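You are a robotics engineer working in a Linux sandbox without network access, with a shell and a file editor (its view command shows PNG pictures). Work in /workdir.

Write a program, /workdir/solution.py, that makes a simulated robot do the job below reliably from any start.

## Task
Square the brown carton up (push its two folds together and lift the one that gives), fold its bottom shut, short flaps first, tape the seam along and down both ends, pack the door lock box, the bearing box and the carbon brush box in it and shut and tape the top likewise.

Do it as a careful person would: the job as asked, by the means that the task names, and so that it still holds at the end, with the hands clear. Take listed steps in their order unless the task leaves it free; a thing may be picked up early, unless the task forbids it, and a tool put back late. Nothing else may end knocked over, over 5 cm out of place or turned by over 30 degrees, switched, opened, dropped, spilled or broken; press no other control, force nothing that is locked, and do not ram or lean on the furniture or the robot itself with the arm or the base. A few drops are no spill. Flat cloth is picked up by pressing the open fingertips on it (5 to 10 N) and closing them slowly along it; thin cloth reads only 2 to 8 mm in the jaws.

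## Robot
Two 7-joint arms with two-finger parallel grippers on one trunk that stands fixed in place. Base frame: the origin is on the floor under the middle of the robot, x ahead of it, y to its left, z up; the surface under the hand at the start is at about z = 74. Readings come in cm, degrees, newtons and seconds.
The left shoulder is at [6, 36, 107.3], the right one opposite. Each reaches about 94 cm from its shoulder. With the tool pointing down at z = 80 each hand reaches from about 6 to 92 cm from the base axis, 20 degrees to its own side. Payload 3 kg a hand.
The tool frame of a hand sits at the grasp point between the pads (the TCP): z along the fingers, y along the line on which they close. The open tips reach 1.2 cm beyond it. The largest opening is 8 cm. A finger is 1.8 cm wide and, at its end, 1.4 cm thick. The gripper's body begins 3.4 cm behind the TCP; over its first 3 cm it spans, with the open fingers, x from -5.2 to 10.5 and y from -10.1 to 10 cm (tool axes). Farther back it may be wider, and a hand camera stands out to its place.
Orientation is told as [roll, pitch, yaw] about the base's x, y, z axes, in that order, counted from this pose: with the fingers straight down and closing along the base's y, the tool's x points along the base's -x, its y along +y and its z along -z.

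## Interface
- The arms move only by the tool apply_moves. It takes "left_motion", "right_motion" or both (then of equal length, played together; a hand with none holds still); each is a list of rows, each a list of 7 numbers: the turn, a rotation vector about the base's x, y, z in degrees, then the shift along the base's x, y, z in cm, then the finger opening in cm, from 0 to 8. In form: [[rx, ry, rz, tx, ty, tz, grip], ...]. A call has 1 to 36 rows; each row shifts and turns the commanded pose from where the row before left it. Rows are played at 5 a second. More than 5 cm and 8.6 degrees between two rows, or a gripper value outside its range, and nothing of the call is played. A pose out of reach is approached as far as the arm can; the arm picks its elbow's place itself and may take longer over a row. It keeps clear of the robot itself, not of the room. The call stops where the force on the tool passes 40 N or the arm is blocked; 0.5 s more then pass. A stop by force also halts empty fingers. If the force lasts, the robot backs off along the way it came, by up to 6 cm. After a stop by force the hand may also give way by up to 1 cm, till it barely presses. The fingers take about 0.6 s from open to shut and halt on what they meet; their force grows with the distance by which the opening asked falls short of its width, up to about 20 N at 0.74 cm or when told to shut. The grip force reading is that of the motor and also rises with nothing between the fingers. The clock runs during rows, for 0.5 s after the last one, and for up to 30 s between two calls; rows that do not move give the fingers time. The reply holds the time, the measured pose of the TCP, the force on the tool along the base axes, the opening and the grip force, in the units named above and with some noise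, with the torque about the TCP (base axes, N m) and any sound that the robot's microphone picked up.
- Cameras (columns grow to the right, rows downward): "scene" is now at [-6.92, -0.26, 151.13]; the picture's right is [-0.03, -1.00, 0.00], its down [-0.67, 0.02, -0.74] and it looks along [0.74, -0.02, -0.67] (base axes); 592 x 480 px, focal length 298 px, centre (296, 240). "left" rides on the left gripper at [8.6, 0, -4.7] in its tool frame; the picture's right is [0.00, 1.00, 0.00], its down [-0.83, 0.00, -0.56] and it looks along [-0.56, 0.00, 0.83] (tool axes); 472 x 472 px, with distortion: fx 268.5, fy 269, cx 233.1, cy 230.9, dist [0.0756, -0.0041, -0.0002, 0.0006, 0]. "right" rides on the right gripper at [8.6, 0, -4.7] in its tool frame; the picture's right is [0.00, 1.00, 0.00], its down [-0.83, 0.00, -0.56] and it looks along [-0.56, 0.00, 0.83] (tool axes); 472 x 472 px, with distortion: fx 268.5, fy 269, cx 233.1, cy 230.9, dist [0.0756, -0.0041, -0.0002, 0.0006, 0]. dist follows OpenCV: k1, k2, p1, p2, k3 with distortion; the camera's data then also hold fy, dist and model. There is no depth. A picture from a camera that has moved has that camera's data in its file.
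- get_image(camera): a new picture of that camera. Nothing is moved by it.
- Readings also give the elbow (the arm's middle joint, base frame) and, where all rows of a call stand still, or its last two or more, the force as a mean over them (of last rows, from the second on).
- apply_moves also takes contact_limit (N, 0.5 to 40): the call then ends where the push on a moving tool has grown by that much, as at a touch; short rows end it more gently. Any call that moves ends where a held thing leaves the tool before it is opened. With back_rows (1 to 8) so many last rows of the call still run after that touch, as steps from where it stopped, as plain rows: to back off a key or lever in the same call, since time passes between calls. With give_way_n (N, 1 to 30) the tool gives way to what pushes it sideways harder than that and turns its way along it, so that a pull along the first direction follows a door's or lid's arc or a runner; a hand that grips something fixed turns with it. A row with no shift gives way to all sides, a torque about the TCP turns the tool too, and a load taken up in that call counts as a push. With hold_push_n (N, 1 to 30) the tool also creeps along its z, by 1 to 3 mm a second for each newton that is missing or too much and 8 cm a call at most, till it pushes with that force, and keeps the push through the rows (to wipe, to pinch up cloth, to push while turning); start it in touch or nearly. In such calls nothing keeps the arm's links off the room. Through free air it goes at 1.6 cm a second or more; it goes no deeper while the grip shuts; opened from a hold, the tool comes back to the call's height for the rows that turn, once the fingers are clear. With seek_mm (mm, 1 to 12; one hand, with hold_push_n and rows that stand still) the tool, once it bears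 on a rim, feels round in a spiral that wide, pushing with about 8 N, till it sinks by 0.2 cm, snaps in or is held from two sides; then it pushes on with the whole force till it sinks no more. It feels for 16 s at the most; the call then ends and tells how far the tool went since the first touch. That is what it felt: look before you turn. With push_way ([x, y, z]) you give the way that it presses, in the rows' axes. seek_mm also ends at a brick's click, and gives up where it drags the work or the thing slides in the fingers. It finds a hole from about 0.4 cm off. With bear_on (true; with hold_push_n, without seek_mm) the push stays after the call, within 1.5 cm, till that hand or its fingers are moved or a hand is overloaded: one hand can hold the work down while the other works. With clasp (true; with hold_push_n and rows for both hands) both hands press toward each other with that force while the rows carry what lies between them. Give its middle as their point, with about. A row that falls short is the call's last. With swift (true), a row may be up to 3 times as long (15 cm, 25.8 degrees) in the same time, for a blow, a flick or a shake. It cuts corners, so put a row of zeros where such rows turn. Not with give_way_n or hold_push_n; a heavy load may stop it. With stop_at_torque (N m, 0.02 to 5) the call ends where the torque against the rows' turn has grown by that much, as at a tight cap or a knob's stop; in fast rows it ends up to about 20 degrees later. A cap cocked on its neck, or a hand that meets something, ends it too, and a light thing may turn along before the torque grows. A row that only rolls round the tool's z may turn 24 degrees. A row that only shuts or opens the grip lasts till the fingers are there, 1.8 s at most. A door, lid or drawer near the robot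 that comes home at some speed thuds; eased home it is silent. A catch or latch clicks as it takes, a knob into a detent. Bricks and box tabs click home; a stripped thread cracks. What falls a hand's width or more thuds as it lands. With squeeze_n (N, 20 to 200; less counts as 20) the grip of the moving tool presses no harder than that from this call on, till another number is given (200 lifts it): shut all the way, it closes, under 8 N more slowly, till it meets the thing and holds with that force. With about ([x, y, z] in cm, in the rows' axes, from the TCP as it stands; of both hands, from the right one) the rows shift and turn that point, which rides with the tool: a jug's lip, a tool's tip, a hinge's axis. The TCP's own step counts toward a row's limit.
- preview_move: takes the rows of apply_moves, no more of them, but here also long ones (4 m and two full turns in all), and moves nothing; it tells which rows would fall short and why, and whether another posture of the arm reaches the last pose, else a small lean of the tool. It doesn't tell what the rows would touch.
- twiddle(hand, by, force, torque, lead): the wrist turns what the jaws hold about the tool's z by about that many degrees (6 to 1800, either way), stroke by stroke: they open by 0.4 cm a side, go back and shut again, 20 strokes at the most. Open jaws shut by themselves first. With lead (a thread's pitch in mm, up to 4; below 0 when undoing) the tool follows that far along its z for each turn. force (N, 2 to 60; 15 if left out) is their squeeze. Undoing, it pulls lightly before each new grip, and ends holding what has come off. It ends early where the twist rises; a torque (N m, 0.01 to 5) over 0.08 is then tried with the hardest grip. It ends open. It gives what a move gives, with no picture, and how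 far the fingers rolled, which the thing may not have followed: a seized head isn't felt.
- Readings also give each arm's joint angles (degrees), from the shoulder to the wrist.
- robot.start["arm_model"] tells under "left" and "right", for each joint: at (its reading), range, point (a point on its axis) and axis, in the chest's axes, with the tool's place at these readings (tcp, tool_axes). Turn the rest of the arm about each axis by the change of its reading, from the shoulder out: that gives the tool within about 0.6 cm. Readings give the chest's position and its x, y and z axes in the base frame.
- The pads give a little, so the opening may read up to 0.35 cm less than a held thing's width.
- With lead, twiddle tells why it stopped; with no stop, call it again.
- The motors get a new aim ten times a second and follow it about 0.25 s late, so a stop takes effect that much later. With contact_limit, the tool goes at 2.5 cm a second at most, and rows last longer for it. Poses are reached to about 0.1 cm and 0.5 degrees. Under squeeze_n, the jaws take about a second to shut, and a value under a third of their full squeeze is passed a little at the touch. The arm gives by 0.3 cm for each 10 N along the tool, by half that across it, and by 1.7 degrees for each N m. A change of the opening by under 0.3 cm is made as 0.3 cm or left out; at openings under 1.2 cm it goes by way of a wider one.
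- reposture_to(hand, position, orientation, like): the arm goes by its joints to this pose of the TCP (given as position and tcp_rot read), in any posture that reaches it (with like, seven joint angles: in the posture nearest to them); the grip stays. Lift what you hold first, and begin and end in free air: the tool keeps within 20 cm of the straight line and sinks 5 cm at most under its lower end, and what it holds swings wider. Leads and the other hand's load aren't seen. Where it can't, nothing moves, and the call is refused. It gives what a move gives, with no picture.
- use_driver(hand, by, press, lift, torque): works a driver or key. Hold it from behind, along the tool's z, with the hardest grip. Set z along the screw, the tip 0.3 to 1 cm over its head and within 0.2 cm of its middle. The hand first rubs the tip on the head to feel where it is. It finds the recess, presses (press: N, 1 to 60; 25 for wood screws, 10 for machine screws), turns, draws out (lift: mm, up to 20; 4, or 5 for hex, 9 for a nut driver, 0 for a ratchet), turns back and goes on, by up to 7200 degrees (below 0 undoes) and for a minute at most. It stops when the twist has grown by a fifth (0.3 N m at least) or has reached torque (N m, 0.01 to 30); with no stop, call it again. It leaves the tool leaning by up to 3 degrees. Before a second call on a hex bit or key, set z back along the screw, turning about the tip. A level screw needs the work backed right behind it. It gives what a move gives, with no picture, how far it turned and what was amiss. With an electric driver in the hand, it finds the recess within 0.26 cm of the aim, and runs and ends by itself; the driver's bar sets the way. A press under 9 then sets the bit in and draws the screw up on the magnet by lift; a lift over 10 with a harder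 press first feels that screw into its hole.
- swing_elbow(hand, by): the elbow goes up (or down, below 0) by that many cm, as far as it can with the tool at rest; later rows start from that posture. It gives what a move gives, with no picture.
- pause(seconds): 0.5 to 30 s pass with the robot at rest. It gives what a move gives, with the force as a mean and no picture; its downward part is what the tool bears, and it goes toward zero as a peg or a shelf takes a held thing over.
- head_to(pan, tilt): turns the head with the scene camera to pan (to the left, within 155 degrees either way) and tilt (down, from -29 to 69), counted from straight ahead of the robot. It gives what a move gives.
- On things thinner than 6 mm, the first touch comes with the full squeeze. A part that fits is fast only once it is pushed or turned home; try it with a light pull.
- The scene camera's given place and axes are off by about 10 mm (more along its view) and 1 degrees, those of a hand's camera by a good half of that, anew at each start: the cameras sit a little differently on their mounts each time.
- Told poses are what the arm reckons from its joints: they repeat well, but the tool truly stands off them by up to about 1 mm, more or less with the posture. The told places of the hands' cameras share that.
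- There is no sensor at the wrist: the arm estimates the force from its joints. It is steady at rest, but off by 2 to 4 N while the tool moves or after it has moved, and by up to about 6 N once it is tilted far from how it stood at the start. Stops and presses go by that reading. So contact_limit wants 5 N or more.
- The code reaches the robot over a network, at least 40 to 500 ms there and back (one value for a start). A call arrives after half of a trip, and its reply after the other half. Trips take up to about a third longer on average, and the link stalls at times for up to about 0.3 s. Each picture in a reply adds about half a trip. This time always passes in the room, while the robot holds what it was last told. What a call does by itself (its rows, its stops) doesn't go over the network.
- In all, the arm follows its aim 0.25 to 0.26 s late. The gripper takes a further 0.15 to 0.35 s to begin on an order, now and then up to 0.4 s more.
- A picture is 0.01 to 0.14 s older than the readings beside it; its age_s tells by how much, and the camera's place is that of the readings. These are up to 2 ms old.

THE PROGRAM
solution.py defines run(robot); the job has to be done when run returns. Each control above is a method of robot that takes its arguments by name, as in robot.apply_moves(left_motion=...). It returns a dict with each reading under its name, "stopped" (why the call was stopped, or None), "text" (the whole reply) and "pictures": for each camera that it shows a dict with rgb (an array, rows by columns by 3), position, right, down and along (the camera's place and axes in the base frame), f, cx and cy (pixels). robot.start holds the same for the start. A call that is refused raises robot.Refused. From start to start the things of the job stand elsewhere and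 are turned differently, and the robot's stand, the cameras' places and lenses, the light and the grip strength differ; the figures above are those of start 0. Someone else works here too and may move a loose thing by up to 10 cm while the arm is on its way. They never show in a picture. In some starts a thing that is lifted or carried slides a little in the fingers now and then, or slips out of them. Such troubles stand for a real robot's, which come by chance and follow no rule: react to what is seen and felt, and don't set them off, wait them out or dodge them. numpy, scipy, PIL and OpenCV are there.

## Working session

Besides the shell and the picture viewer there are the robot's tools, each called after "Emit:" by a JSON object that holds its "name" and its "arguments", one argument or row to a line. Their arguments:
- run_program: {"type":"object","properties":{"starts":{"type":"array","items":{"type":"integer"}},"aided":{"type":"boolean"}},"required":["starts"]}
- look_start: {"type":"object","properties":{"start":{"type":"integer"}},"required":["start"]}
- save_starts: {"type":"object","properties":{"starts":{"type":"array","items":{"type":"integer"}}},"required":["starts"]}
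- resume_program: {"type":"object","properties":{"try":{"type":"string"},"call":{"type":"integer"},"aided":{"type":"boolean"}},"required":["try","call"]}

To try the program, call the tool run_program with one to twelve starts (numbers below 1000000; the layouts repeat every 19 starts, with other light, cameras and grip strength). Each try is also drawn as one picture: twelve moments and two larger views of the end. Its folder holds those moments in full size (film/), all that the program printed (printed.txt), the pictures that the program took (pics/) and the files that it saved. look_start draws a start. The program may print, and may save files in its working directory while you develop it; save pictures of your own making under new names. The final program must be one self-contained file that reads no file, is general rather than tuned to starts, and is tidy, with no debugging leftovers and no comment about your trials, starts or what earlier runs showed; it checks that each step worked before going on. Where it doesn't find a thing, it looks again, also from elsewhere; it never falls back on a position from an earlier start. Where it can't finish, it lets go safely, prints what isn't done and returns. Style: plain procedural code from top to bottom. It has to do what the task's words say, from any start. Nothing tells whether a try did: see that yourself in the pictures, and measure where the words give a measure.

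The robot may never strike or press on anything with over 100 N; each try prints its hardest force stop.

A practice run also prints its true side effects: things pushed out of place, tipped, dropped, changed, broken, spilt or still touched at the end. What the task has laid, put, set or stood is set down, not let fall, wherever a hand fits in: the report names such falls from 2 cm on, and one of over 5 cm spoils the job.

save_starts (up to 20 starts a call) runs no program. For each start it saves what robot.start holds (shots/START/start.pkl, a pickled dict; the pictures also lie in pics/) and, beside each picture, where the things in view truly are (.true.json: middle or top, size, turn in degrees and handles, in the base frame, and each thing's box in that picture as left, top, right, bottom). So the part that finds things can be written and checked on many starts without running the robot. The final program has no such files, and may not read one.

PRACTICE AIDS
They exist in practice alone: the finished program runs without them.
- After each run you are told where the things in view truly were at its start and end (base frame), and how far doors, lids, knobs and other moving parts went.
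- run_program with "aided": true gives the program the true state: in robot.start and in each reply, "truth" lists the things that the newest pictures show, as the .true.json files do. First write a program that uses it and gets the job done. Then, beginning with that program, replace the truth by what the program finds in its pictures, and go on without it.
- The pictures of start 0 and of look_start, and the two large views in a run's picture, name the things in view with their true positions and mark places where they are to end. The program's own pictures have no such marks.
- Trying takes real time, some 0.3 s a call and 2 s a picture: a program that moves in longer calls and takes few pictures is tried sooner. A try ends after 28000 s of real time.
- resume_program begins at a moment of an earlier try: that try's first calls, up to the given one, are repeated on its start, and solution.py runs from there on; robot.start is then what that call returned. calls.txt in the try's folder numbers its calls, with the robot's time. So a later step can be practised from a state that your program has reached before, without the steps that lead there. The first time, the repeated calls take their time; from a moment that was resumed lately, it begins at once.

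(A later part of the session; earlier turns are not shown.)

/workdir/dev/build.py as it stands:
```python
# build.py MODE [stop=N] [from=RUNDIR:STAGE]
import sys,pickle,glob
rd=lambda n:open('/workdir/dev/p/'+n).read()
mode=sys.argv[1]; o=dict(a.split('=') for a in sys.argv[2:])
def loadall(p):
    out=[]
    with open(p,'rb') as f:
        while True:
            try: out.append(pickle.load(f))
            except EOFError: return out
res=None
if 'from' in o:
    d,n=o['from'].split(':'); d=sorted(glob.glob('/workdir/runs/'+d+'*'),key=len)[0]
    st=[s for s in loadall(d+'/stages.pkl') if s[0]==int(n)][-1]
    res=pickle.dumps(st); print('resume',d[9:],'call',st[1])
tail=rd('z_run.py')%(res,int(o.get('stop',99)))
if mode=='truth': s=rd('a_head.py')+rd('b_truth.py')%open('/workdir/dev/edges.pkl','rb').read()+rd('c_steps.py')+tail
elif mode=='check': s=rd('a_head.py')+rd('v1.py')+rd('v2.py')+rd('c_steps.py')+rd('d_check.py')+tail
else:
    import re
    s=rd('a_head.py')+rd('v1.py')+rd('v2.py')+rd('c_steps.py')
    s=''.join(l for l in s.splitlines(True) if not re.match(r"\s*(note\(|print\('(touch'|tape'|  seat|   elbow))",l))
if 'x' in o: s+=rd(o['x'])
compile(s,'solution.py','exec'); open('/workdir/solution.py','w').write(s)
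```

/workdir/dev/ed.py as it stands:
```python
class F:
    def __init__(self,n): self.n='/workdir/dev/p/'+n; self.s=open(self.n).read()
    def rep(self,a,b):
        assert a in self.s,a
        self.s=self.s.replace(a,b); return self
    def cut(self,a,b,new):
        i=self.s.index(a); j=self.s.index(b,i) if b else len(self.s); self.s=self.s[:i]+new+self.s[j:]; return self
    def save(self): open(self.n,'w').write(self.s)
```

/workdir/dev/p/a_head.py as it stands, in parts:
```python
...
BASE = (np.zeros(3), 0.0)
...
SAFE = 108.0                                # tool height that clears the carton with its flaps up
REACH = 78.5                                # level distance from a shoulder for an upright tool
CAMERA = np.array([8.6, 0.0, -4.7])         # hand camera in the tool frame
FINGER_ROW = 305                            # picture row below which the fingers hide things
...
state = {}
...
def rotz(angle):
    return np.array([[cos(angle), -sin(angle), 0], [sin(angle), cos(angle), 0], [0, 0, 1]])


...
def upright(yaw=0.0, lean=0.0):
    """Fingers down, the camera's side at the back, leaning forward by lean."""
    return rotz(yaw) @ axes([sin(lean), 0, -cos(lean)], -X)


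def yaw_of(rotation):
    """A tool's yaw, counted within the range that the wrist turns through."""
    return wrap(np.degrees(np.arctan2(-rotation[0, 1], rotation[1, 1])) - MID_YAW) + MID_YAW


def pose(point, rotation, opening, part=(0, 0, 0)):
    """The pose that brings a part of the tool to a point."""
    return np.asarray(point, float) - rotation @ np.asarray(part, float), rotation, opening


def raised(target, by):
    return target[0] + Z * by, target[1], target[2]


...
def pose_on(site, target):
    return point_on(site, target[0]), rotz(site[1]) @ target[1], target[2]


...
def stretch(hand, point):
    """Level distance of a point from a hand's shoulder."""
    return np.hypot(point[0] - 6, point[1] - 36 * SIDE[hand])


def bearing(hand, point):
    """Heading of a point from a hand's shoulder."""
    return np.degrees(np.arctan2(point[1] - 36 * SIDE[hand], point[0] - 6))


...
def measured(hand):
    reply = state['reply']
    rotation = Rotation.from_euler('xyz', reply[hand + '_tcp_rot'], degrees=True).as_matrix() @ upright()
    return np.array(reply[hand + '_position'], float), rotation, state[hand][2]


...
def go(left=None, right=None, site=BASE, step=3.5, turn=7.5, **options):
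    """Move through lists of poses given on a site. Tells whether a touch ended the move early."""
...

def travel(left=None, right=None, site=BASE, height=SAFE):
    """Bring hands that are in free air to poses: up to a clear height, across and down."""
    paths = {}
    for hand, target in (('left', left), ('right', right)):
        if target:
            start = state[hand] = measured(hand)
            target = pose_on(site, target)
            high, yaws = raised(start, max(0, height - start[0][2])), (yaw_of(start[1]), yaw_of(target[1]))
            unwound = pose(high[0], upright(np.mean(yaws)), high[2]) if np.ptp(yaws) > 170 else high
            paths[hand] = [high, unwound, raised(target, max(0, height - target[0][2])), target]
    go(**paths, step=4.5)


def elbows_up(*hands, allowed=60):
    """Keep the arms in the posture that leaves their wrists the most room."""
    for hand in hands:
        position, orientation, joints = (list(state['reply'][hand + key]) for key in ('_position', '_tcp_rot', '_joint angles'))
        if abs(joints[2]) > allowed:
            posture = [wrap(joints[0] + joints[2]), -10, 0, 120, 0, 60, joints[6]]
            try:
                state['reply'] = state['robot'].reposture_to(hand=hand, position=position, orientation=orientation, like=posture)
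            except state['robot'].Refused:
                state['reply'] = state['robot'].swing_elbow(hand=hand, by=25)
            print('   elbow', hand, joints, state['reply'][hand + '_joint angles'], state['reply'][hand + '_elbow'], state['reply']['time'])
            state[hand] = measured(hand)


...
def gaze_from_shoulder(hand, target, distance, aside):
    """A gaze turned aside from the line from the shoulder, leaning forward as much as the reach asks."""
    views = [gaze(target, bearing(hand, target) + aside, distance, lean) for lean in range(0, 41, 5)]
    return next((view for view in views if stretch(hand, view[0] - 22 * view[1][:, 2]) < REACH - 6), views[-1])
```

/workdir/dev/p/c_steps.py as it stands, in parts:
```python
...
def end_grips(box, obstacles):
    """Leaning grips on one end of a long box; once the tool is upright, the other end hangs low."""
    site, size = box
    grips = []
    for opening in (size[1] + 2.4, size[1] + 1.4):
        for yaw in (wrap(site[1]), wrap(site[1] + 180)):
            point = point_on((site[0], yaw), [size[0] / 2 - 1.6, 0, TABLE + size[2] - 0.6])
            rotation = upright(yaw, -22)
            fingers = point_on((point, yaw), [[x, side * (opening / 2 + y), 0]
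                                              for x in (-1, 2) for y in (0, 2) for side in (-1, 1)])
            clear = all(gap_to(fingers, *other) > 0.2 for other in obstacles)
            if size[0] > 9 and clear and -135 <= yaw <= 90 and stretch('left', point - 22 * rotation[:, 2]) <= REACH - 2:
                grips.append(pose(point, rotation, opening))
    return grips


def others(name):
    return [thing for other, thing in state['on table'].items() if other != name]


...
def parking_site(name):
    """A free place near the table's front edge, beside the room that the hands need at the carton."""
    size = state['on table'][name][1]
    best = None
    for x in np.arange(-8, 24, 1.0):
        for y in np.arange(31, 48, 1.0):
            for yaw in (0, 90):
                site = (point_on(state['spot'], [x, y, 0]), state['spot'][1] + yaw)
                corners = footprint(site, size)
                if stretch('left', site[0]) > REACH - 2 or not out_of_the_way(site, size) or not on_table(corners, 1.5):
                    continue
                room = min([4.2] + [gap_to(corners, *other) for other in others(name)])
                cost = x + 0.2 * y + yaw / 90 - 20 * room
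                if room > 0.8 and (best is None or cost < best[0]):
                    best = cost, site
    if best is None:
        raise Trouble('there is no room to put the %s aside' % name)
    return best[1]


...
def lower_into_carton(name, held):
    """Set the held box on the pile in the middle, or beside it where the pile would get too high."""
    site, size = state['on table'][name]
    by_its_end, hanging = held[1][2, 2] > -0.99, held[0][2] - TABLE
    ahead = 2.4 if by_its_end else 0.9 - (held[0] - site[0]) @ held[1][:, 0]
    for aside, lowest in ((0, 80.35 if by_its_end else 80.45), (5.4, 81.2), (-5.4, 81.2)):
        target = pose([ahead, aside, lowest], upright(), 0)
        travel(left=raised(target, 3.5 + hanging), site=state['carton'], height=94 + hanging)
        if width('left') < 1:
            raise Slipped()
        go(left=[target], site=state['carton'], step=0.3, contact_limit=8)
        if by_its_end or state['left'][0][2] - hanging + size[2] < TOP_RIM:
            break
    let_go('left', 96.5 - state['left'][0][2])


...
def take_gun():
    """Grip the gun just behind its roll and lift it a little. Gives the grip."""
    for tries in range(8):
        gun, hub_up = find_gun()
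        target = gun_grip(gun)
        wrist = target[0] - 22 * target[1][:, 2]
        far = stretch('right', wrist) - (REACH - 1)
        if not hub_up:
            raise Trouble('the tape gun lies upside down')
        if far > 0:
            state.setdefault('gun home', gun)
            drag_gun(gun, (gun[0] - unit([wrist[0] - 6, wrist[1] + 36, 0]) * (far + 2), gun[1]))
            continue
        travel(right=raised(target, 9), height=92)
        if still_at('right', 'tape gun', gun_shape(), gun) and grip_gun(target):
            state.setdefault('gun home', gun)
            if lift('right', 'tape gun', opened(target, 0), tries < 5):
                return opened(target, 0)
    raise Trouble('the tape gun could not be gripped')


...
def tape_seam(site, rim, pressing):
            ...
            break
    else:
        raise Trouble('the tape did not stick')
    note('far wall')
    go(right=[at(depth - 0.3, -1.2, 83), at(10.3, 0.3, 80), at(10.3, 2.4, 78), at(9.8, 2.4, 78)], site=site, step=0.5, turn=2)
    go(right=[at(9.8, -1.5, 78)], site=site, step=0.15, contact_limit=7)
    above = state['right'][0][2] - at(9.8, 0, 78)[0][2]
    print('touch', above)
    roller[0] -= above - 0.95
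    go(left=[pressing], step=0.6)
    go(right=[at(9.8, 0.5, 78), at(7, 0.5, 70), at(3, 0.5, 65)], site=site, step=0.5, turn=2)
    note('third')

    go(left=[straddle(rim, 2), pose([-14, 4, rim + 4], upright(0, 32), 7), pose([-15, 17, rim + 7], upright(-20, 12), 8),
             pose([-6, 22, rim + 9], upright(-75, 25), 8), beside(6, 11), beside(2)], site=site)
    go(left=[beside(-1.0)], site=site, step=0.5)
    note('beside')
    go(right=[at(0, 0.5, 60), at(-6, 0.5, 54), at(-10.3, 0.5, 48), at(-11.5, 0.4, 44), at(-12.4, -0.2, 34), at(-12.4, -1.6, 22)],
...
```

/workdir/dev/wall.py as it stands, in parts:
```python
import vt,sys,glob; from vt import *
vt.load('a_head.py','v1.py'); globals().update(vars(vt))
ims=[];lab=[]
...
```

```bash
cd /workdir/runs; grep -h "^touch" 04[2-9]*/debug.txt 05*/debug.txt 06*/debug.txt 07*/debug.txt | awk '{printf "%.2f\n", $2}' | sort -n | tr '\n' ' '; echo; for d in 073_start132 073_start125 073_start130; do sed -n '/^# 10/,$p' $d/debug.txt | grep -A22 "^far wall" | grep "^      c" | sed -E 's/ q\[[^]]*\]//g; s/stopped.*/STOP/' | cut -c7-140 | head -12; echo; done
```

```text
0.25 0.91 0.94 0.96 1.01 1.01 1.02 1.02 1.03 1.04 1.04 1.06 1.06 1.09 1.10 1.10 1.11 1.11 1.12 1.12 1.13 1.14 1.16 1.16 1.17 1.17 1.18 1.20 1.20 1.20 1.21 1.21 1.22 1.22 1.24 1.25 1.25 1.26 1.31 1.32 1.33 1.38 1.40 1.45 
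c337 apply t777.7 | l [57.3, -14.9, 85.9] F[-2, 3, 23] w6.92 | r [73.6, -14.2, 105.2] F[0, -1, -5] w2.18 rip 
c338 apply t782.0 | l [57.3, -14.9, 86.0] F[0, 2, 5] w6.97 | r [73.7, -14.3, 102.9] F[2, -1, -3] w2.18 rip STOP
c339 apply t783.1 | l [57.3, -14.9, 85.9] F[0, 1, 22] w6.97 | r [73.7, -14.3, 103.0] F[1, -1, -4] w2.18  
c340 apply t788.8 | l [57.3, -14.9, 85.9] F[0, 1, 22] w6.97 | r [62.9, -14.0, 102.5] F[1, 0, 4] w2.39 rip 
c341 apply t794.1 | l [63.1, -8.9, 87.9] F[0, 2, 1] w7.98 | r [62.9, -14.0, 102.5] F[1, 0, 5] w2.39  
c342 apply t796.1 | l [63.2, -8.9, 85.9] F[-4, 2, 21] w7.98 | r [62.9, -13.9, 102.5] F[2, 0, 4] w2.39  
c343 apply t804.1 | l [63.2, -8.9, 85.9] F[-3, 2, 22] w7.98 | r [40.2, -13.5, 97.9] F[-3, -2, 4] w2.29 rip, rip, rip, rip, rip 
c344 apply t806.6 | l [63.2, -8.9, 85.9] F[-4, 1, 22] w7.98 | r [36.9, -13.4, 92.7] F[1, -1, -5] w2.18  
c345 apply t808.1 | l [63.4, -8.9, 85.9] F[1, -2, 22] w7.98 | r [38.2, -13.5, 92.6] F[-12, 0, -4] w2.29 rip 
c346 apply t810.0 | l [63.4, -8.9, 85.9] F[0, -1, 23] w7.98 | r [38.5, -13.4, 89.7] F[-10, 0, -4] w2.31 rip, snap, rip 
c347 apply t812.2 | l [63.4, -8.9, 85.9] F[0, -1, 23] w7.98 | r [42.2, -13.6, 93.8] F[-3, -1, -6] w2.31  
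c348 apply t813.1 | l [63.4, -8.9, 85.9] F[1, -1, 23] w7.98 | r [43.0, -13.6, 94.4] F[-3, 0, -6] w2.31 snap 

c296 apply t668.7 | l [57.4, -10.0, 85.9] F[1, 0, 20] w6.94 | r [73.5, -9.2, 105.2] F[2, -1, -5] w2.2 rip 
c297 apply t671.4 | l [57.4, -10.0, 86.0] F[1, 1, 2] w6.97 | r [73.6, -9.1, 104.1] F[0, 0, -1] w2.2 rip STOP
c298 apply t672.4 | l [57.4, -10.0, 85.9] F[0, 0, 19] w6.97 | r [73.5, -9.2, 104.1] F[1, 0, -2] w2.2  
c299 apply t677.9 | l [57.4, -10.0, 85.9] F[0, 0, 19] w6.97 | r [62.4, -9.0, 103.4] F[4, 0, 5] w2.2 rip, rip, rip 
c300 apply t682.9 | l [63.2, -3.7, 87.9] F[0, 2, 0] w8.0 | r [62.4, -9.0, 103.4] F[2, 0, 6] w2.2  
c301 apply t684.7 | l [63.3, -3.8, 85.9] F[-4, 2, 22] w8.0 | r [62.4, -9.0, 103.4] F[2, 1, 4] w2.2  
c302 apply t692.5 | l [63.3, -3.8, 85.9] F[-4, 2, 22] w8.0 | r [39.8, -8.6, 98.6] F[2, 0, -3] w2.2 rip, rip, rip, rip 
c303 apply t695.3 | l [63.3, -3.8, 85.9] F[-4, 1, 21] w8.0 | r [35.9, -8.5, 92.9] F[0, 0, -2] w2.2  
c304 apply t696.8 | l [63.4, -3.8, 85.9] F[-2, 0, 21] w8.0 | r [37.3, -8.5, 92.9] F[-8, 1, -3] w2.2 rip 
c305 apply t698.6 | l [63.4, -3.8, 85.9] F[-2, 0, 21] w8.0 | r [37.5, -8.4, 90.0] F[-7, 0, -2] w2.23 rip 
c306 apply t700.6 | l [63.4, -3.8, 85.9] F[-2, 0, 21] w8.0 | r [41.3, -8.6, 94.3] F[-3, -1, -6] w2.23  
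c307 apply t701.4 | l [63.4, -3.8, 85.9] F[-2, 0, 21] w8.0 | r [42.1, -8.5, 95.0] F[-3, 1, -6] w2.23  

c309 apply t675.1 | l [57.2, -9.9, 85.9] F[2, 2, 18] w6.93 | r [73.2, -8.9, 105.2] F[7, 0, -4] w2.18 rip 
c310 apply t678.1 | l [57.1, -9.9, 85.9] F[3, 2, 0] w6.99 | r [73.3, -8.9, 103.9] F[5, 1, 1] w2.18 rip STOP
c311 apply t679.1 | l [57.1, -9.9, 85.9] F[0, 3, 17] w6.99 | r [73.3, -8.9, 103.9] F[5, 1, 0] w2.18  
c312 apply t684.5 | l [57.1, -9.9, 85.9] F[1, 3, 17] w6.99 | r [62.2, -8.8, 103.2] F[7, 2, 6] w2.18 rip, rip, rip 
c313 apply t689.6 | l [62.9, -3.9, 87.8] F[2, 3, 2] w7.99 | r [62.2, -8.8, 103.2] F[6, 2, 6] w2.18  
c314 apply t691.4 | l [62.8, -3.9, 85.9] F[-3, 1, 25] w7.99 | r [62.1, -8.8, 103.3] F[6, 2, 4] w2.18  
c315 apply t699.2 | l [62.8, -3.9, 85.9] F[-3, 1, 25] w7.99 | r [39.5, -8.4, 98.4] F[6, 1, -4] w2.18 rip, rip, rip, rip 
c316 apply t702.2 | l [62.8, -3.9, 85.9] F[-3, 1, 25] w7.99 | r [35.6, -8.4, 92.9] F[6, 0, -3] w2.18  
c317 apply t703.5 | l [62.9, -3.9, 85.9] F[-1, 1, 24] w7.99 | r [37.1, -8.4, 92.8] F[-1, 0, -4] w2.2 rip 
c318 apply t705.3 | l [62.9, -3.9, 85.9] F[0, 0, 24] w7.99 | r [37.3, -8.4, 89.9] F[-2, 0, -4] w2.23 rip 
c319 apply t707.3 | l [62.9, -3.9, 85.9] F[-1, 0, 25] w7.99 | r [41.1, -8.5, 94.3] F[1, 1, -5] w2.23  
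c320 apply t708.1 | l [62.9, -3.9, 85.9] F[-1, 0, 24] w7.99 | r [41.9, -8.5, 94.9] F[2, 0, -4] w2.23  
```

```bash
cd /workdir/dev; python - <<'E'
from ed import F
f=F('a_head.py')
f.cut("def travel(","def elbows_up",'''def at_height(hand, target, height):
    """A pose raised to a height at least, and drawn toward the shoulder if the arm is too short for that."""
    point, rotation, opening = raised(target, max(0, height - target[0][2]))
    wrist = point - WRIST * rotation[:, 2]
    beyond = stretch(hand, wrist) - np.interp(wrist[2], [120, 130, 140], [REACH + 0.5, REACH - 2.5, REACH - 7])
    return point - max(0, beyond) * rotz(bearing(hand, wrist)) @ X, rotation, opening


def travel(left=None, right=None, site=BASE, height=SAFE):
    """Bring hands that are in free air to poses: up to a clear height, across and down."""
    paths = {}
    for hand, target in (('left', left), ('right', right)):
        if target:
            start = state[hand] = measured(hand)
            target = pose_on(site, target)
            high, yaws = at_height(hand, start, height), (yaw_of(start[1]), yaw_of(target[1]))
            unwound = pose(high[0], upright(np.mean(yaws)), high[2]) if np.ptp(yaws) > 170 else high
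            paths[hand] = [high, at_height(hand, unwound, height), at_height(hand, target, height), target]
    go(**paths, step=4.5)


''')
f.rep("CAMERA = np.array","WRIST = 22.0                                # from the grasp point back to the wrist\nCAMERA = np.array")
f.rep("view[0] - 22 * view[1][:, 2]","view[0] - WRIST * view[1][:, 2]")
f.save()
f=F('c_steps.py')
f.rep("point - 22 * rotation[:, 2]","point - WRIST * rotation[:, 2]")
f.rep("target[0] - 22 * target[1][:, 2]","target[0] - WRIST * target[1][:, 2]")
f.rep("""            if size[0] > 9 and clear and -135 <= yaw <= 90 and stretch('left', point - WRIST * rotation[:, 2]) <= REACH - 2:
""","""            in_reach = stretch('left', point - WRIST * rotation[:, 2]) <= REACH - 2 and -135 <= yaw <= bearing('left', point) + 112
            if size[0] > 9 and clear and in_reach:
""")
f.rep("""                cost = x + 0.2 * y + yaw / 90 - 20 * room
""","""                cost = x + 0.2 * y + yaw / 90 - 20 * room - 30 * bool(end_grips((site, size), others(name)))
""")
f.rep("""    for aside, lowest in ((0, 80.35""","""    inland = np.maximum(held[0], [state['edge'] + 14, -np.inf, 0])
    inland[1] = min(inland[1], state['carton'][0][1] + 32)
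    go(left=[pose(inland + 4.7 * Z, held[1], 0)], step=3)
    for aside, lowest in ((0, 80.35""")
f.rep("height=94 + hanging)","height=(94 if by_its_end else 91.5) + hanging)")
f.rep("    roller[0] -= above - 0.95\n","    roller[0] -= np.clip(above, 0.9, 1.6) - 0.95\n")
f.save()
E
cat wall.py | cut -c1-200; python wall.py $(ls -d ../runs/073_* | sed 's/.*runs.//') 2>&1 | tail -3
```

```text
import vt,sys,glob; from vt import *
vt.load('a_head.py','v1.py'); globals().update(vars(vt))
ims=[];lab=[]
for d in sys.argv[1:]:
    for e in log(d):
        if e['tag'].startswith('picture tape_holds') or e['tag'].startswith('tape_holds'):
            state.update(e['state']); v=view_of(e); rim=state['form'][0]
            ys,zs=np.arange(5,-5,-1/18),np.arange(-10.8,1,1/18)[::-1]
            P=point_on(state['carton'],np.stack(np.broadcast_arrays(-LONG-0.18,ys[None],rim+0.2+zs[:,None]),-1))
            uv=project(v,P).astype(np.float32); im=cv2.remap(v['rgb'],uv[...,0],uv[...,1],cv2.INTER_CUBIC)
            im=np.clip(im*(130/np.median(im[...,0])),0,255).astype(np.uint8)
            for k in range(11): im[18+18*k,:12 if k%5==0 else 6]=255
            ims.append(im);lab.append(d[9:]+' %d'%rim)
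sheet(ims,8,labels=lab)
```

```bash
cd /workdir/dev; python - <<'E'
from ed import F
f=F('c_steps.py')
f.rep("""            in_reach = stretch('left', point - WRIST * rotation[:, 2]) <= REACH - 2 and -135 <= yaw <= bearing('left', point) + 112
            if size[0] > 9 and clear and in_reach:
""","""            if size[0] > 9 and clear and -135 <= yaw <= 96 and stretch('left', point - WRIST * rotation[:, 2]) <= REACH - 2:
""")
f.rep("""    inland = np.maximum(held[0], [state['edge'] + 14, -np.inf, 0])
    inland[1] = min(inland[1], state['carton'][0][1] + 32)
    go(left=[pose(inland + 4.7 * Z, held[1], 0)], step=3)
""","""    # It is carried low until it is well away from the table's edges.
    go(left=[pose([state['edge'] + 13, state['carton'][0][1] + 31, held[0][2] + 4.7], held[1], 0)], step=3)
""")
f.save()
E
grep -n "def sheet" -A8 vt.py | grep -o "'/[^']*'" | head -2
```

```text
(no output)
```

```bash
cd /workdir/dev; grep -n "imwrite\|\.save(" vt.py | cut -c1-200; ls -t /tmp/*.png /workdir/dev/*.png /workdir/pics/*.png 2>/dev/null | head -3
```

```text
/tmp/m.png
/tmp/a.png
/tmp/g.png
```

View /tmp/m.png

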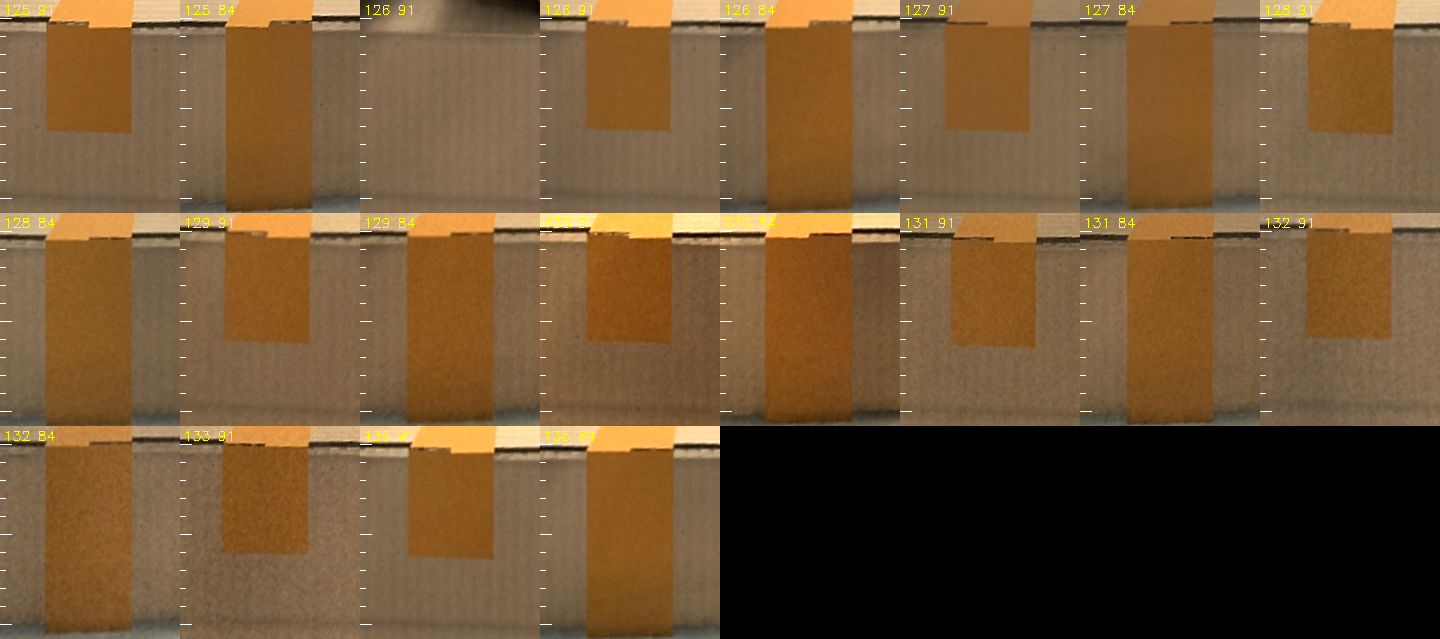

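```bash
cd /workdir/dev; python build.py check; cp -r p p_ctx5b
```

```text
(no output)
```

Emit:
{"name": "run_program", "arguments": {
  "starts": [134,136,137,138,139,140,141,142,143,152]
}}

```text
start 134: the program ran to its end; ended at 826 s after 366 calls; force stops 0; side effects: none; picture: runs/074_start134/film.png
truly, at the start (base frame, cm): brown carton middle [74.6, -22.9, 74.2], turned -88.0 degrees; door lock box middle [69.8, 0.4, 76.0], turned 147.0 degrees; brown carton inside top [70.1, -23.1, 81.3], turned -88.0 degrees; bearing box middle [81.5, -4.0, 75.0], turned 77.0 degrees; carbon brush box middle [77.6, 13.4, 75.3], turned -85.0 degrees; brown carton front bottom flap middle [66.0, -23.3, 74.2], turned to 0.0 degrees (shut 90.0, open 0.0); brown carton left bottom flap middle [66.2, -20.3, 74.8], turned to 0.0 degrees (shut 90.0, open 0.0); brown carton back bottom flap middle [66.5, -37.3, 75.1], turned to 0.0 degrees (shut 90.0, open 0.0); brown carton right bottom flap middle [67.0, -40.3, 74.4], turned to -0.0 degrees (shut 90.0, open 0.0); brown carton left wall middle [74.5, -19.9, 74.8], turned to 2.0 degrees (shut 90.0, open 0.0); brown carton back wall middle [75.2, -36.9, 75.1], turned to 178.0 degrees (shut 90.0, open 0.0); brown carton left top flap middle [82.7, -19.6, 74.8], turned to 0.0 degrees (shut 90.0, open 0.0)
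truly, at the end (base frame, cm): brown carton middle [64.1, -2.1, 79.2], turned -1.0 degrees; brown carton back top flap middle [64.3, -12.9, 84.3], turned to 90.2 degrees (shut 90.0, open 0.0)
truly, parts that move: brown carton front bottom flap turns from 90 (shut) to 0 (open) degrees: 0 at the start, 0 to 90.3 on the way, 90 at the end; brown carton left bottom flap turns from 90 (shut) to 0 (open) degrees: 0 at the start, 0 to 167.1 on the way, 89.7 at the end; brown carton back bottom flap turns from 90 (shut) to 0 (open) degrees: 0 at the start, 0 to 90.4 on the way, 90 at the end; brown carton right bottom flap turns from 90 (shut) to 0 (open) degrees: -0 at the start, -0 to 166.9 on the way, 89.7 at the end; brown carton left wall turns from 90 (shut) to 0 (open) degrees: 2 at the start, 2 to 135 on the way, 87.9 at the end; brown carton back wall turns from 90 (shut) to 0 (open) degrees: 178 at the start, 45 to 178 on the way, 92.1 at the end; brown carton left top flap turns from 90 (shut) to 0 (open) degrees: 0 at the start, -100.4 to 166.9 on the way, 90 at the end; brown carton front top flap turns from 90 (shut) to 0 (open) degrees: 0 at the start, -97.5 to 90.3 on the way, 90.3 at the end
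the door lock box slipped from the fingers
ALL DONE 826.0

start 136: the program ran to its end; ended at 795 s after 326 calls; force stops 0; side effects: none; picture: runs/074_start136/film.png
truly, at the start (base frame, cm): brown carton middle [73.6, -24.6, 74.2], turned -72.0 degrees; door lock box middle [66.7, -6.9, 76.0], turned 143.0 degrees; brown carton inside top [69.4, -26.0, 81.3], turned -72.0 degrees; bearing box middle [67.5, 18.8, 75.0], turned 105.0 degrees; carbon brush box middle [67.4, 3.8, 75.3], turned -88.0 degrees; brown carton back bottom flap middle [69.6, -40.6, 75.1], turned to 0.0 degrees (shut 90.0, open 0.0); brown carton front bottom flap middle [65.4, -27.2, 74.2], turned to 0.0 degrees (shut 90.0, open 0.0); brown carton left bottom flap middle [64.9, -24.2, 74.8], turned to 0.0 degrees (shut 90.0, open 0.0); red tape gun middle [70.5, -57.0, 76.9], turned 12.0 degrees; brown carton back wall middle [77.8, -38.0, 75.1], turned to 178.0 degrees (shut 90.0, open 0.0); brown carton left wall middle [72.7, -21.8, 74.8], turned to 2.0 degrees (shut 90.0, open 0.0); brown carton back top flap middle [86.1, -35.4, 75.1], turned to 0.0 degrees (shut 90.0, open 0.0); brown carton front top flap middle [81.9, -22.0, 74.2], turned to 0.0 degrees (shut 90.0, open 0.0); brown carton left top flap middle [80.6, -19.3, 74.8], turned to 0.0 degrees (shut 90.0, open 0.0)
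truly, at the end (base frame, cm): brown carton middle [63.4, -7.9, 79.2], turned -1.0 degrees; brown carton back top flap middle [63.9, -18.7, 84.3], turned to 90.1 degrees (shut 90.0, open 0.0); brown carton left top flap middle [57.0, -14.9, 83.9], turned to 90.0 degrees (shut 90.0, open 0.0); brown carton back wall middle [63.9, -22.3, 79.2], turned to 92.7 degrees (shut 90.0, open 0.0); brown carton left wall middle [53.5, -15.0, 79.2], turned to 87.3 degrees (shut 90.0, open 0.0); red tape gun middle [70.8, -57.2, 76.9], turned 13.0 degrees
truly, parts that move: brown carton back bottom flap turns from 90 (shut) to 0 (open) degrees: 0 at the start, 0 to 90.4 on the way, 90 at the end; brown carton front bottom flap turns from 90 (shut) to 0 (open) degrees: 0 at the start, -0.2 to 90.3 on the way, 90 at the end; brown carton left bottom flap turns from 90 (shut) to 0 (open) degrees: 0 at the start, 0 to 165.7 on the way, 89.7 at the end; brown carton back wall turns from 90 (shut) to 0 (open) degrees: 178 at the start, 45 to 178 on the way, 92.7 at the end; brown carton left wall turns from 90 (shut) to 0 (open) degrees: 2 at the start, 2 to 135 on the way, 87.3 at the end; brown carton back top flap turns from 90 (shut) to 0 (open) degrees: 0 at the start, -97.4 to 90.3 on the way, 90.1 at the end; brown carton front top flap turns from 90 (shut) to 0 (open) degrees: 0 at the start, -99.9 to 90.4 on the way, 90.3 at the end; brown carton left top flap turns from 90 (shut) to 0 (open) degrees: 0 at the start, -97.8 to 166.1 on the way, 90 at the end
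ALL DONE 794.5

start 137: the program ran to its end; ended at 866 s after 346 calls; force stops 0; side effects: none; picture: runs/074_start137/film.png
truly, at the start (base frame, cm): brown carton middle [70.7, -15.9, 74.2], turned -77.0 degrees; door lock box middle [88.6, 17.1, 76.0], turned -175.0 degrees; brown carton inside top [66.3, -17.0, 81.3], turned -77.0 degrees; bearing box middle [70.7, 2.6, 75.0], turned -35.0 degrees; carbon brush box middle [67.9, 17.3, 75.3], turned -140.0 degrees; brown carton back bottom flap middle [65.5, -31.6, 75.1], turned to 0.0 degrees (shut 90.0, open 0.0); brown carton back wall middle [73.9, -29.6, 75.1], turned to 178.0 degrees (shut 90.0, open 0.0); brown carton front bottom flap middle [62.3, -17.9, 74.2], turned to 0.0 degrees (shut 90.0, open 0.0); brown carton left bottom flap middle [61.9, -14.9, 74.8], turned to 0.0 degrees (shut 90.0, open 0.0); brown carton back top flap middle [82.3, -27.6, 75.1], turned to 0.0 degrees (shut 90.0, open 0.0); brown carton left wall middle [70.0, -13.0, 74.8], turned to 2.0 degrees (shut 90.0, open 0.0); red tape gun middle [81.0, -55.8, 76.9], turned 29.0 degrees; brown carton front top flap middle [79.1, -13.9, 74.2], turned to 0.0 degrees (shut 90.0, open 0.0); brown carton left top flap middle [78.0, -11.1, 74.8], turned to 0.0 degrees (shut 90.0, open 0.0)
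truly, at the end (base frame, cm): brown carton middle [63.8, 1.3, 79.2], turned -1.0 degrees
truly, parts that move: brown carton back bottom flap turns from 90 (shut) to 0 (open) degrees: 0 at the start, 0 to 90.3 on the way, 90.1 at the end; brown carton back wall turns from 90 (shut) to 0 (open) degrees: 178 at the start, 45 to 178 on the way, 92 at the end; brown carton front bottom flap turns from 90 (shut) to 0 (open) degrees: 0 at the start, -0.2 to 90.3 on the way, 90.1 at the end; brown carton left bottom flap turns from 90 (shut) to 0 (open) degrees: 0 at the start, 0 to 166.7 on the way, 89.7 at the end; brown carton back top flap turns from 90 (shut) to 0 (open) degrees: 0 at the start, -98.8 to 90.4 on the way, 90.2 at the end; brown carton left wall turns from 90 (shut) to 0 (open) degrees: 2 at the start, 2 to 135 on the way, 88 at the end; brown carton front top flap turns from 90 (shut) to 0 (open) degrees: 0 at the start, -98.9 to 90.4 on the way, 90.3 at the end; brown carton left top flap turns from 90 (shut) to 0 (open) degrees: 0 at the start, -97.4 to 164.2 on the way, 90 at the end
ALL DONE 866.1

start 138: the program ran to its end; ended at 741 s after 324 calls; force stops 0; side effects: none; picture: runs/074_start138/film.png
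truly, at the start (base frame, cm): brown carton middle [70.8, -10.7, 74.2], turned -115.0 degrees; door lock box middle [79.1, 7.8, 76.0], turned -43.0 degrees; brown carton inside top [66.7, -8.8, 81.3], turned -115.0 degrees; bearing box middle [64.3, 28.6, 75.0], turned -27.0 degrees; carbon brush box middle [75.6, 26.7, 75.3], turned 100.0 degrees; brown carton back bottom flap middle [57.1, -19.8, 75.1], turned to 0.0 degrees (shut 90.0, open 0.0); brown carton back wall middle [64.9, -23.4, 75.1], turned to 178.0 degrees (shut 90.0, open 0.0); brown carton front bottom flap middle [62.9, -7.1, 74.2], turned to 0.0 degrees (shut 90.0, open 0.0); brown carton left bottom flap middle [64.6, -4.5, 74.8], turned to 0.0 degrees (shut 90.0, open 0.0); brown carton left wall middle [72.0, -8.0, 74.8], turned to 2.0 degrees (shut 90.0, open 0.0); brown carton back top flap middle [72.8, -27.0, 75.1], turned to 0.0 degrees (shut 90.0, open 0.0); brown carton front top flap middle [78.6, -14.3, 74.2], turned to 0.0 degrees (shut 90.0, open 0.0); brown carton left top flap middle [79.5, -11.4, 74.8], turned to 0.0 degrees (shut 90.0, open 0.0)
truly, at the end (base frame, cm): brown carton middle [64.4, 1.5, 79.2], turned 0.0 degrees; red tape gun middle [71.1, -47.7, 76.9], turned 0.0 degrees
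truly, parts that move: brown carton back bottom flap turns from 90 (shut) to 0 (open) degrees: 0 at the start, 0 to 90.4 on the way, 90 at the end; brown carton back wall turns from 90 (shut) to 0 (open) degrees: 178 at the start, 45 to 178 on the way, 91.2 at the end; brown carton front bottom flap turns from 90 (shut) to 0 (open) degrees: 0 at the start, 0 to 90.3 on the way, 90.1 at the end; brown carton left bottom flap turns from 90 (shut) to 0 (open) degrees: 0 at the start, 0 to 167.3 on the way, 89.7 at the end; brown carton left wall turns from 90 (shut) to 0 (open) degrees: 2 at the start, 2 to 135 on the way, 88.8 at the end; brown carton back top flap turns from 90 (shut) to 0 (open) degrees: 0 at the start, -99.2 to 90.4 on the way, 90.2 at the end; brown carton front top flap turns from 90 (shut) to 0 (open) degrees: 0 at the start, -97.1 to 90.4 on the way, 90.3 at the end; brown carton left top flap turns from 90 (shut) to 0 (open) degrees: 0 at the start, -102.3 to 166.4 on the way, 90 at the end
ALL DONE 741.3

start 139: the program ran to its end; ended at 1054 s after 420 calls; force stops 0; side effects: none; picture: runs/074_start139/film.png
truly, at the start (base frame, cm): brown carton middle [78.5, -23.9, 74.2], turned -103.0 degrees; door lock box middle [70.8, 2.7, 76.0], turned -47.0 degrees; brown carton inside top [74.2, -22.9, 81.3], turned -103.0 degrees; bearing box middle [84.4, -1.2, 75.0], turned -13.0 degrees; carbon brush box middle [73.6, 17.4, 75.3], turned -16.0 degrees; brown carton back bottom flap middle [66.9, -35.6, 75.1], turned to 0.0 degrees (shut 90.0, open 0.0); brown carton right bottom flap middle [66.6, -38.6, 74.4], turned to -0.0 degrees (shut 90.0, open 0.0); brown carton front bottom flap middle [70.1,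 -22.0, 74.2], turned to 0.0 degrees (shut 90.0, open 0.0); brown carton left bottom flap middle [71.1, -19.1, 74.8], turned to 0.0 degrees (shut 90.0, open 0.0); brown carton back wall middle [75.3, -37.5, 75.1], turned to 178.0 degrees (shut 90.0, open 0.0); brown carton left wall middle [79.2, -21.0, 74.8], turned to 2.0 degrees (shut 90.0, open 0.0)
truly, at the end (base frame, cm): brown carton middle [70.6, 1.4, 79.2], turned -1.0 degrees
truly, parts that move: brown carton back bottom flap turns from 90 (shut) to 0 (open) degrees: 0 at the start, 0 to 90.4 on the way, 90 at the end; brown carton right bottom flap turns from 90 (shut) to 0 (open) degrees: -0 at the start, -0.1 to 166.5 on the way, 89.7 at the end; brown carton front bottom flap turns from 90 (shut) to 0 (open) degrees: 0 at the start, -0.1 to 90.3 on the way, 90 at the end; brown carton left bottom flap turns from 90 (shut) to 0 (open) degrees: 0 at the start, 0 to 166.5 on the way, 89.7 at the end; brown carton back wall turns from 90 (shut) to 0 (open) degrees: 178 at the start, 45 to 178 on the way, 92.7 at the end; brown carton left wall turns from 90 (shut) to 0 (open) degrees: 2 at the start, 2 to 135 on the way, 87.3 at the end; brown carton left top flap turns from 90 (shut) to 0 (open) degrees: 0 at the start, -97.6 to 164.3 on the way, 90 at the end; brown carton back top flap turns from 90 (shut) to 0 (open) degrees: 0 at the start, -97.1 to 90.3 on the way, 90.2 at the end
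the carton is not seen in the shape that it should have
the carbon brush box slipped from the fingers
ALL DONE 1053.5

start 140: the program ran to its end; ended at 1057 s after 454 calls; force stops 0; side effects: wc gun on the floor; picture: runs/074_start140/film.png
truly, at the start (base frame, cm): brown carton middle [66.0, -12.8, 74.2], turned -80.0 degrees; door lock box middle [64.7, 18.5, 76.0], turned 158.0 degrees; brown carton inside top [61.6, -13.6, 81.3], turned -80.0 degrees; bearing box middle [83.3, 24.3, 75.0], turned -155.0 degrees; carbon brush box middle [83.4, 8.0, 75.3], turned 49.0 degrees; brown carton left bottom flap middle [57.4, -11.3, 74.8], turned to 0.0 degrees (shut 90.0, open 0.0); brown carton front bottom flap middle [57.5, -14.3, 74.2], turned to 0.0 degrees (shut 90.0, open 0.0); brown carton back bottom flap middle [59.9, -28.1, 75.1], turned to 0.0 degrees (shut 90.0, open 0.0); brown carton left wall middle [65.5, -9.8, 74.8], turned to 2.0 degrees (shut 90.0, open 0.0); brown carton back wall middle [68.4, -26.6, 75.1], turned to 178.0 degrees (shut 90.0, open 0.0); brown carton left top flap middle [73.6, -8.4, 74.8], turned to 0.0 degrees (shut 90.0, open 0.0); brown carton front top flap middle [74.5, -11.3, 74.2], turned to 0.0 degrees (shut 90.0, open 0.0); brown carton back top flap middle [76.9, -25.1, 75.1], turned to 0.0 degrees (shut 90.0, open 0.0)
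truly, at the end (base frame, cm): brown carton middle [63.0, 1.2, 79.2], turned -1.0 degrees; carbon brush box middle [63.4, -4.6, 81.6], turned 91.0 degrees
truly, parts that move: brown carton left bottom flap turns from 90 (shut) to 0 (open) degrees: 0 at the start, 0 to 165.3 on the way, 89.7 at the end; brown carton front bottom flap turns from 90 (shut) to 0 (open) degrees: 0 at the start, -1.4 to 90.3 on the way, 90 at the end; brown carton back bottom flap turns from 90 (shut) to 0 (open) degrees: 0 at the start, -1.4 to 90.4 on the way, 90 at the end; brown carton left wall turns from 90 (shut) to 0 (open) degrees: 2 at the start, 2 to 135 on the way, 87.3 at the end; brown carton back wall turns from 90 (shut) to 0 (open) degrees: 178 at the start, 45 to 178 on the way, 92.7 at the end; brown carton left top flap turns from 90 (shut) to 0 (open) degrees: 0 at the start, -97.7 to 166 on the way, 88.6 at the end; brown carton front top flap turns from 90 (shut) to 0 (open) degrees: 0 at the start, -97.3 to 90.3 on the way, 50.5 at the end; brown carton back top flap turns from 90 (shut) to 0 (open) degrees: 0 at the start, -100.2 to 90.3 on the way, 49.4 at the end
the bearing box slipped from the fingers
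the tape gun is not to be seen
NOT DONE: tape the top - Trouble('the roll of tape is not to be seen') | line ['tape_shut:1324', 'return_gun:1206', 'find_roll:618']

start 141: the program ran to its end; ended at 901 s after 339 calls; force stops 0; side effects: none; picture: runs/074_start141/film.png
truly, at the start (base frame, cm): brown carton middle [64.2, -8.7, 74.2], turned -100.0 degrees; door lock box middle [59.4, 23.7, 76.0], turned -119.0 degrees; brown carton inside top [59.8, -7.9, 81.3], turned -100.0 degrees; bearing box middle [82.6, 18.4, 75.0], turned 117.0 degrees; carbon brush box middle [72.6, 14.9, 75.3], turned 25.0 degrees; brown carton back wall middle [61.8, -22.4, 75.1], turned to 178.0 degrees (shut 90.0, open 0.0); brown carton back bottom flap middle [53.3, -21.0, 75.1], turned to 0.0 degrees (shut 90.0, open 0.0); brown carton back top flap middle [70.3, -23.9, 75.1], turned to 0.0 degrees (shut 90.0, open 0.0); brown carton front bottom flap middle [55.7, -7.2, 74.2], turned to 0.0 degrees (shut 90.0, open 0.0); brown carton left wall middle [64.7, -5.7, 74.8], turned to 2.0 degrees (shut 90.0, open 0.0); brown carton left bottom flap middle [56.6, -4.3, 74.8], turned to 0.0 degrees (shut 90.0, open 0.0); brown carton front top flap middle [72.7, -10.1, 74.2], turned to 0.0 degrees (shut 90.0, open 0.0); brown carton left top flap middle [72.8, -7.1, 74.8], turned to 0.0 degrees (shut 90.0, open 0.0)
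truly, at the end (base frame, cm): brown carton middle [63.5, 1.2, 79.2], turned 0.0 degrees
truly, parts that move: brown carton back wall turns from 90 (shut) to 0 (open) degrees: 178 at the start, 45 to 178 on the way, 92.3 at the end; brown carton back bottom flap turns from 90 (shut) to 0 (open) degrees: 0 at the start, 0 to 90.3 on the way, 90 at the end; brown carton back top flap turns from 90 (shut) to 0 (open) degrees: 0 at the start, -96.2 to 90.3 on the way, 90.2 at the end; brown carton front bottom flap turns from 90 (shut) to 0 (open) degrees: 0 at the start, -0.1 to 90.3 on the way, 90 at the end; brown carton left wall turns from 90 (shut) to 0 (open) degrees: 2 at the start, 2 to 135 on the way, 87.6 at the end; brown carton left bottom flap turns from 90 (shut) to 0 (open) degrees: 0 at the start, 0 to 164.8 on the way, 89.7 at the end; brown carton front top flap turns from 90 (shut) to 0 (open) degrees: 0 at the start, -98.9 to 90.3 on the way, 90.3 at the end; brown carton left top flap turns from 90 (shut) to 0 (open) degrees: 0 at the start, -97.1 to 164.1 on the way, 90 at the end
ALL DONE 900.8

start 142: the program ran to its end; ended at 809 s after 364 calls; force stops 2, the hardest at 40 N; side effects: none; picture: runs/074_start142/film.png
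truly, at the start (base frame, cm): brown carton middle [68.9, -8.9, 74.2], turned -98.0 degrees; door lock box middle [67.8, 23.6, 76.0], turned 27.0 degrees; brown carton inside top [64.5, -8.3, 81.3], turned -98.0 degrees; bearing box middle [79.7, 5.8, 75.0], turned 174.0 degrees; carbon brush box middle [67.4, 11.9, 75.3], turned -132.0 degrees; brown carton back bottom flap middle [58.5, -21.6, 75.1], turned to 0.0 degrees (shut 90.0, open 0.0); brown carton back wall middle [67.1, -22.7, 75.1], turned to 178.0 degrees (shut 90.0, open 0.0); brown carton front bottom flap middle [60.4, -7.7, 74.2], turned to 0.0 degrees (shut 90.0, open 0.0); brown carton left bottom flap middle [61.2, -4.8, 74.8], turned to 0.0 degrees (shut 90.0, open 0.0); brown carton left wall middle [69.3, -5.9, 74.8], turned to 2.0 degrees (shut 90.0, open 0.0); brown carton back top flap middle [75.6, -23.9, 75.1], turned to 0.0 degrees (shut 90.0, open 0.0); brown carton front top flap middle [77.5, -10.0, 74.2], turned to 0.0 degrees (shut 90.0, open 0.0); brown carton left top flap middle [77.5, -7.0, 74.8], turned to 0.0 degrees (shut 90.0, open 0.0)
truly, at the end (base frame, cm): brown carton middle [64.2, 1.5, 79.2], turned -1.0 degrees
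truly, parts that move: brown carton back bottom flap turns from 90 (shut) to 0 (open) degrees: 0 at the start, 0 to 90.4 on the way, 90.1 at the end; brown carton back wall turns from 90 (shut) to 0 (open) degrees: 178 at the start, 45 to 178 on the way, 92.1 at the end; brown carton front bottom flap turns from 90 (shut) to 0 (open) degrees: 0 at the start, -0.3 to 90.4 on the way, 90.1 at the end; brown carton left bottom flap turns from 90 (shut) to 0 (open) degrees: 0 at the start, 0 to 167.4 on the way, 89.7 at the end; brown carton left wall turns from 90 (shut) to 0 (open) degrees: 2 at the start, 2 to 135 on the way, 87.9 at the end; brown carton back top flap turns from 90 (shut) to 0 (open) degrees: 0 at the start, -101.2 to 90.3 on the way, 90.2 at the end; brown carton front top flap turns from 90 (shut) to 0 (open) degrees: 0 at the start, -97.1 to 90.3 on the way, 90.3 at the end; brown carton left top flap turns from 90 (shut) to 0 (open) degrees: 0 at the start, -102.3 to 168.1 on the way, 90 at the end
ALL DONE 808.9

start 143: the program ran to its end; ended at 1140 s after 513 calls; force stops 0; side effects: none; picture: runs/074_start143/film.png
truly, at the start (base frame, cm): brown carton middle [71.9, -15.2, 74.2], turned -78.0 degrees; door lock box middle [76.0, 19.3, 76.0], turned -92.0 degrees; brown carton inside top [67.5, -16.1, 81.3], turned -78.0 degrees; bearing box middle [75.4, 6.2, 75.0], turned 16.0 degrees; carbon brush box middle [86.0, 3.9, 75.3], turned 80.0 degrees; brown carton back bottom flap middle [66.3, -30.6, 75.1], turned to 0.0 degrees (shut 90.0, open 0.0); brown carton right bottom flap middle [67.3, -33.5, 74.4], turned to -0.0 degrees (shut 90.0, open 0.0); brown carton front bottom flap middle [63.5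, -16.9, 74.2], turned to 0.0 degrees (shut 90.0, open 0.0); brown carton back wall middle [74.8, -28.9, 75.1], turned to 178.0 degrees (shut 90.0, open 0.0); brown carton left bottom flap middle [63.2, -13.9, 74.8], turned to 0.0 degrees (shut 90.0, open 0.0); brown carton left wall middle [71.3, -12.2, 74.8], turned to 2.0 degrees (shut 90.0, open 0.0); brown carton left top flap middle [79.4, -10.5, 74.8], turned to 0.0 degrees (shut 90.0, open 0.0); brown carton back top flap middle [83.2, -27.1, 75.1], turned to 0.0 degrees (shut 90.0, open 0.0); red tape gun middle [77.2, -57.0, 76.9], turned 26.0 degrees; brown carton front top flap middle [80.4, -13.4, 74.2], turned to 0.0 degrees (shut 90.0, open 0.0)
truly, at the end (base frame, cm): brown carton middle [63.7, 1.2, 79.2], turned -1.0 degrees
truly, parts that move: brown carton back bottom flap turns from 90 (shut) to 0 (open) degrees: 0 at the start, 0 to 90.3 on the way, 90 at the end; brown carton right bottom flap turns from 90 (shut) to 0 (open) degrees: -0 at the start, -0 to 167.8 on the way, 89.7 at the end; brown carton front bottom flap turns from 90 (shut) to 0 (open) degrees: 0 at the start, 0 to 90.3 on the way, 90.1 at the end; brown carton back wall turns from 90 (shut) to 0 (open) degrees: 178 at the start, 45 to 178 on the way, 92.1 at the end; brown carton left bottom flap turns from 90 (shut) to 0 (open) degrees: 0 at the start, 0 to 166.8 on the way, 89.7 at the end; brown carton left wall turns from 90 (shut) to 0 (open) degrees: 2 at the start, 2 to 135 on the way, 87.9 at the end; brown carton left top flap turns from 90 (shut) to 0 (open) degrees: 0 at the start, -97.3 to 165.7 on the way, 90 at the end; brown carton back top flap turns from 90 (shut) to 0 (open) degrees: 0 at the start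, -97.5 to 90.3 on the way, 90.2 at the end
the carbon brush box slipped from the fingers
ALL DONE 1139.7

start 152: the program ran to its end; ended at 874 s after 338 calls; force stops 0; side effects: none; picture: runs/074_start152/film.png
truly, at the start (base frame, cm): brown carton middle [72.6, -25.1, 74.2], turned -67.0 degrees; door lock box middle [61.1, -6.4, 76.0], turned 73.0 degrees; brown carton inside top [68.5, -26.8, 81.3], turned -67.0 degrees; bearing box middle [73.2, -2.5, 75.0], turned 52.0 degrees; carbon brush box middle [78.8, 14.0, 75.3], turned 53.0 degrees; brown carton left bottom flap middle [63.9, -25.5, 74.8], turned to 0.0 degrees (shut 90.0, open 0.0); brown carton front bottom flap middle [64.7, -28.4, 74.2], turned to 0.0 degrees (shut 90.0, open 0.0); brown carton back bottom flap middle [70.1, -41.3, 75.1], turned to 0.0 degrees (shut 90.0, open 0.0); brown carton right bottom flap middle [71.7, -43.9, 74.4], turned to -0.0 degrees (shut 90.0, open 0.0); brown carton left wall middle [71.5, -22.3, 74.8], turned to 2.0 degrees (shut 90.0, open 0.0); brown carton back wall middle [78.1, -37.9, 75.1], turned to 178.0 degrees (shut 90.0, open 0.0); brown carton left top flap middle [79.1, -19.1, 74.8], turned to 0.0 degrees (shut 90.0, open 0.0); brown carton front top flap middle [80.6, -21.7, 74.2], turned to 0.0 degrees (shut 90.0, open 0.0); brown carton back top flap middle [86.0, -34.6, 75.1], turned to 0.0 degrees (shut 90.0, open 0.0); red tape gun middle [76.8, -58.2, 76.9], turned -11.0 degrees
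truly, at the end (base frame, cm): brown carton middle [68.8, -7.2, 79.2], turned -1.0 degrees; brown carton left top flap middle [62.4, -14.2, 83.9], turned to 90.0 degrees (shut 90.0, open 0.0); brown carton back top flap middle [69.3, -18.0, 84.3], turned to 90.2 degrees (shut 90.0, open 0.0); brown carton left wall middle [58.8, -14.3, 79.2], turned to 87.3 degrees (shut 90.0, open 0.0); brown carton back wall middle [69.2, -21.6, 79.2], turned to 92.7 degrees (shut 90.0, open 0.0)
truly, parts that move: brown carton left bottom flap turns from 90 (shut) to 0 (open) degrees: 0 at the start, 0 to 165.6 on the way, 89.7 at the end; brown carton front bottom flap turns from 90 (shut) to 0 (open) degrees: 0 at the start, 0 to 90.3 on the way, 90 at the end; brown carton back bottom flap turns from 90 (shut) to 0 (open) degrees: 0 at the start, 0 to 90.4 on the way, 90 at the end; brown carton right bottom flap turns from 90 (shut) to 0 (open) degrees: -0 at the start, -0 to 166.3 on the way, 89.7 at the end; brown carton left wall turns from 90 (shut) to 0 (open) degrees: 2 at the start, 2 to 135 on the way, 87.3 at the end; brown carton back wall turns from 90 (shut) to 0 (open) degrees: 178 at the start, 45 to 178 on the way, 92.7 at the end; brown carton left top flap turns from 90 (shut) to 0 (open) degrees: 0 at the start, -97.6 to 166 on the way, 90 at the end; brown carton front top flap turns from 90 (shut) to 0 (open) degrees: 0 at the start, -100 to 90.4 on the way, 90.3 at the end
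ALL DONE 874.1
```

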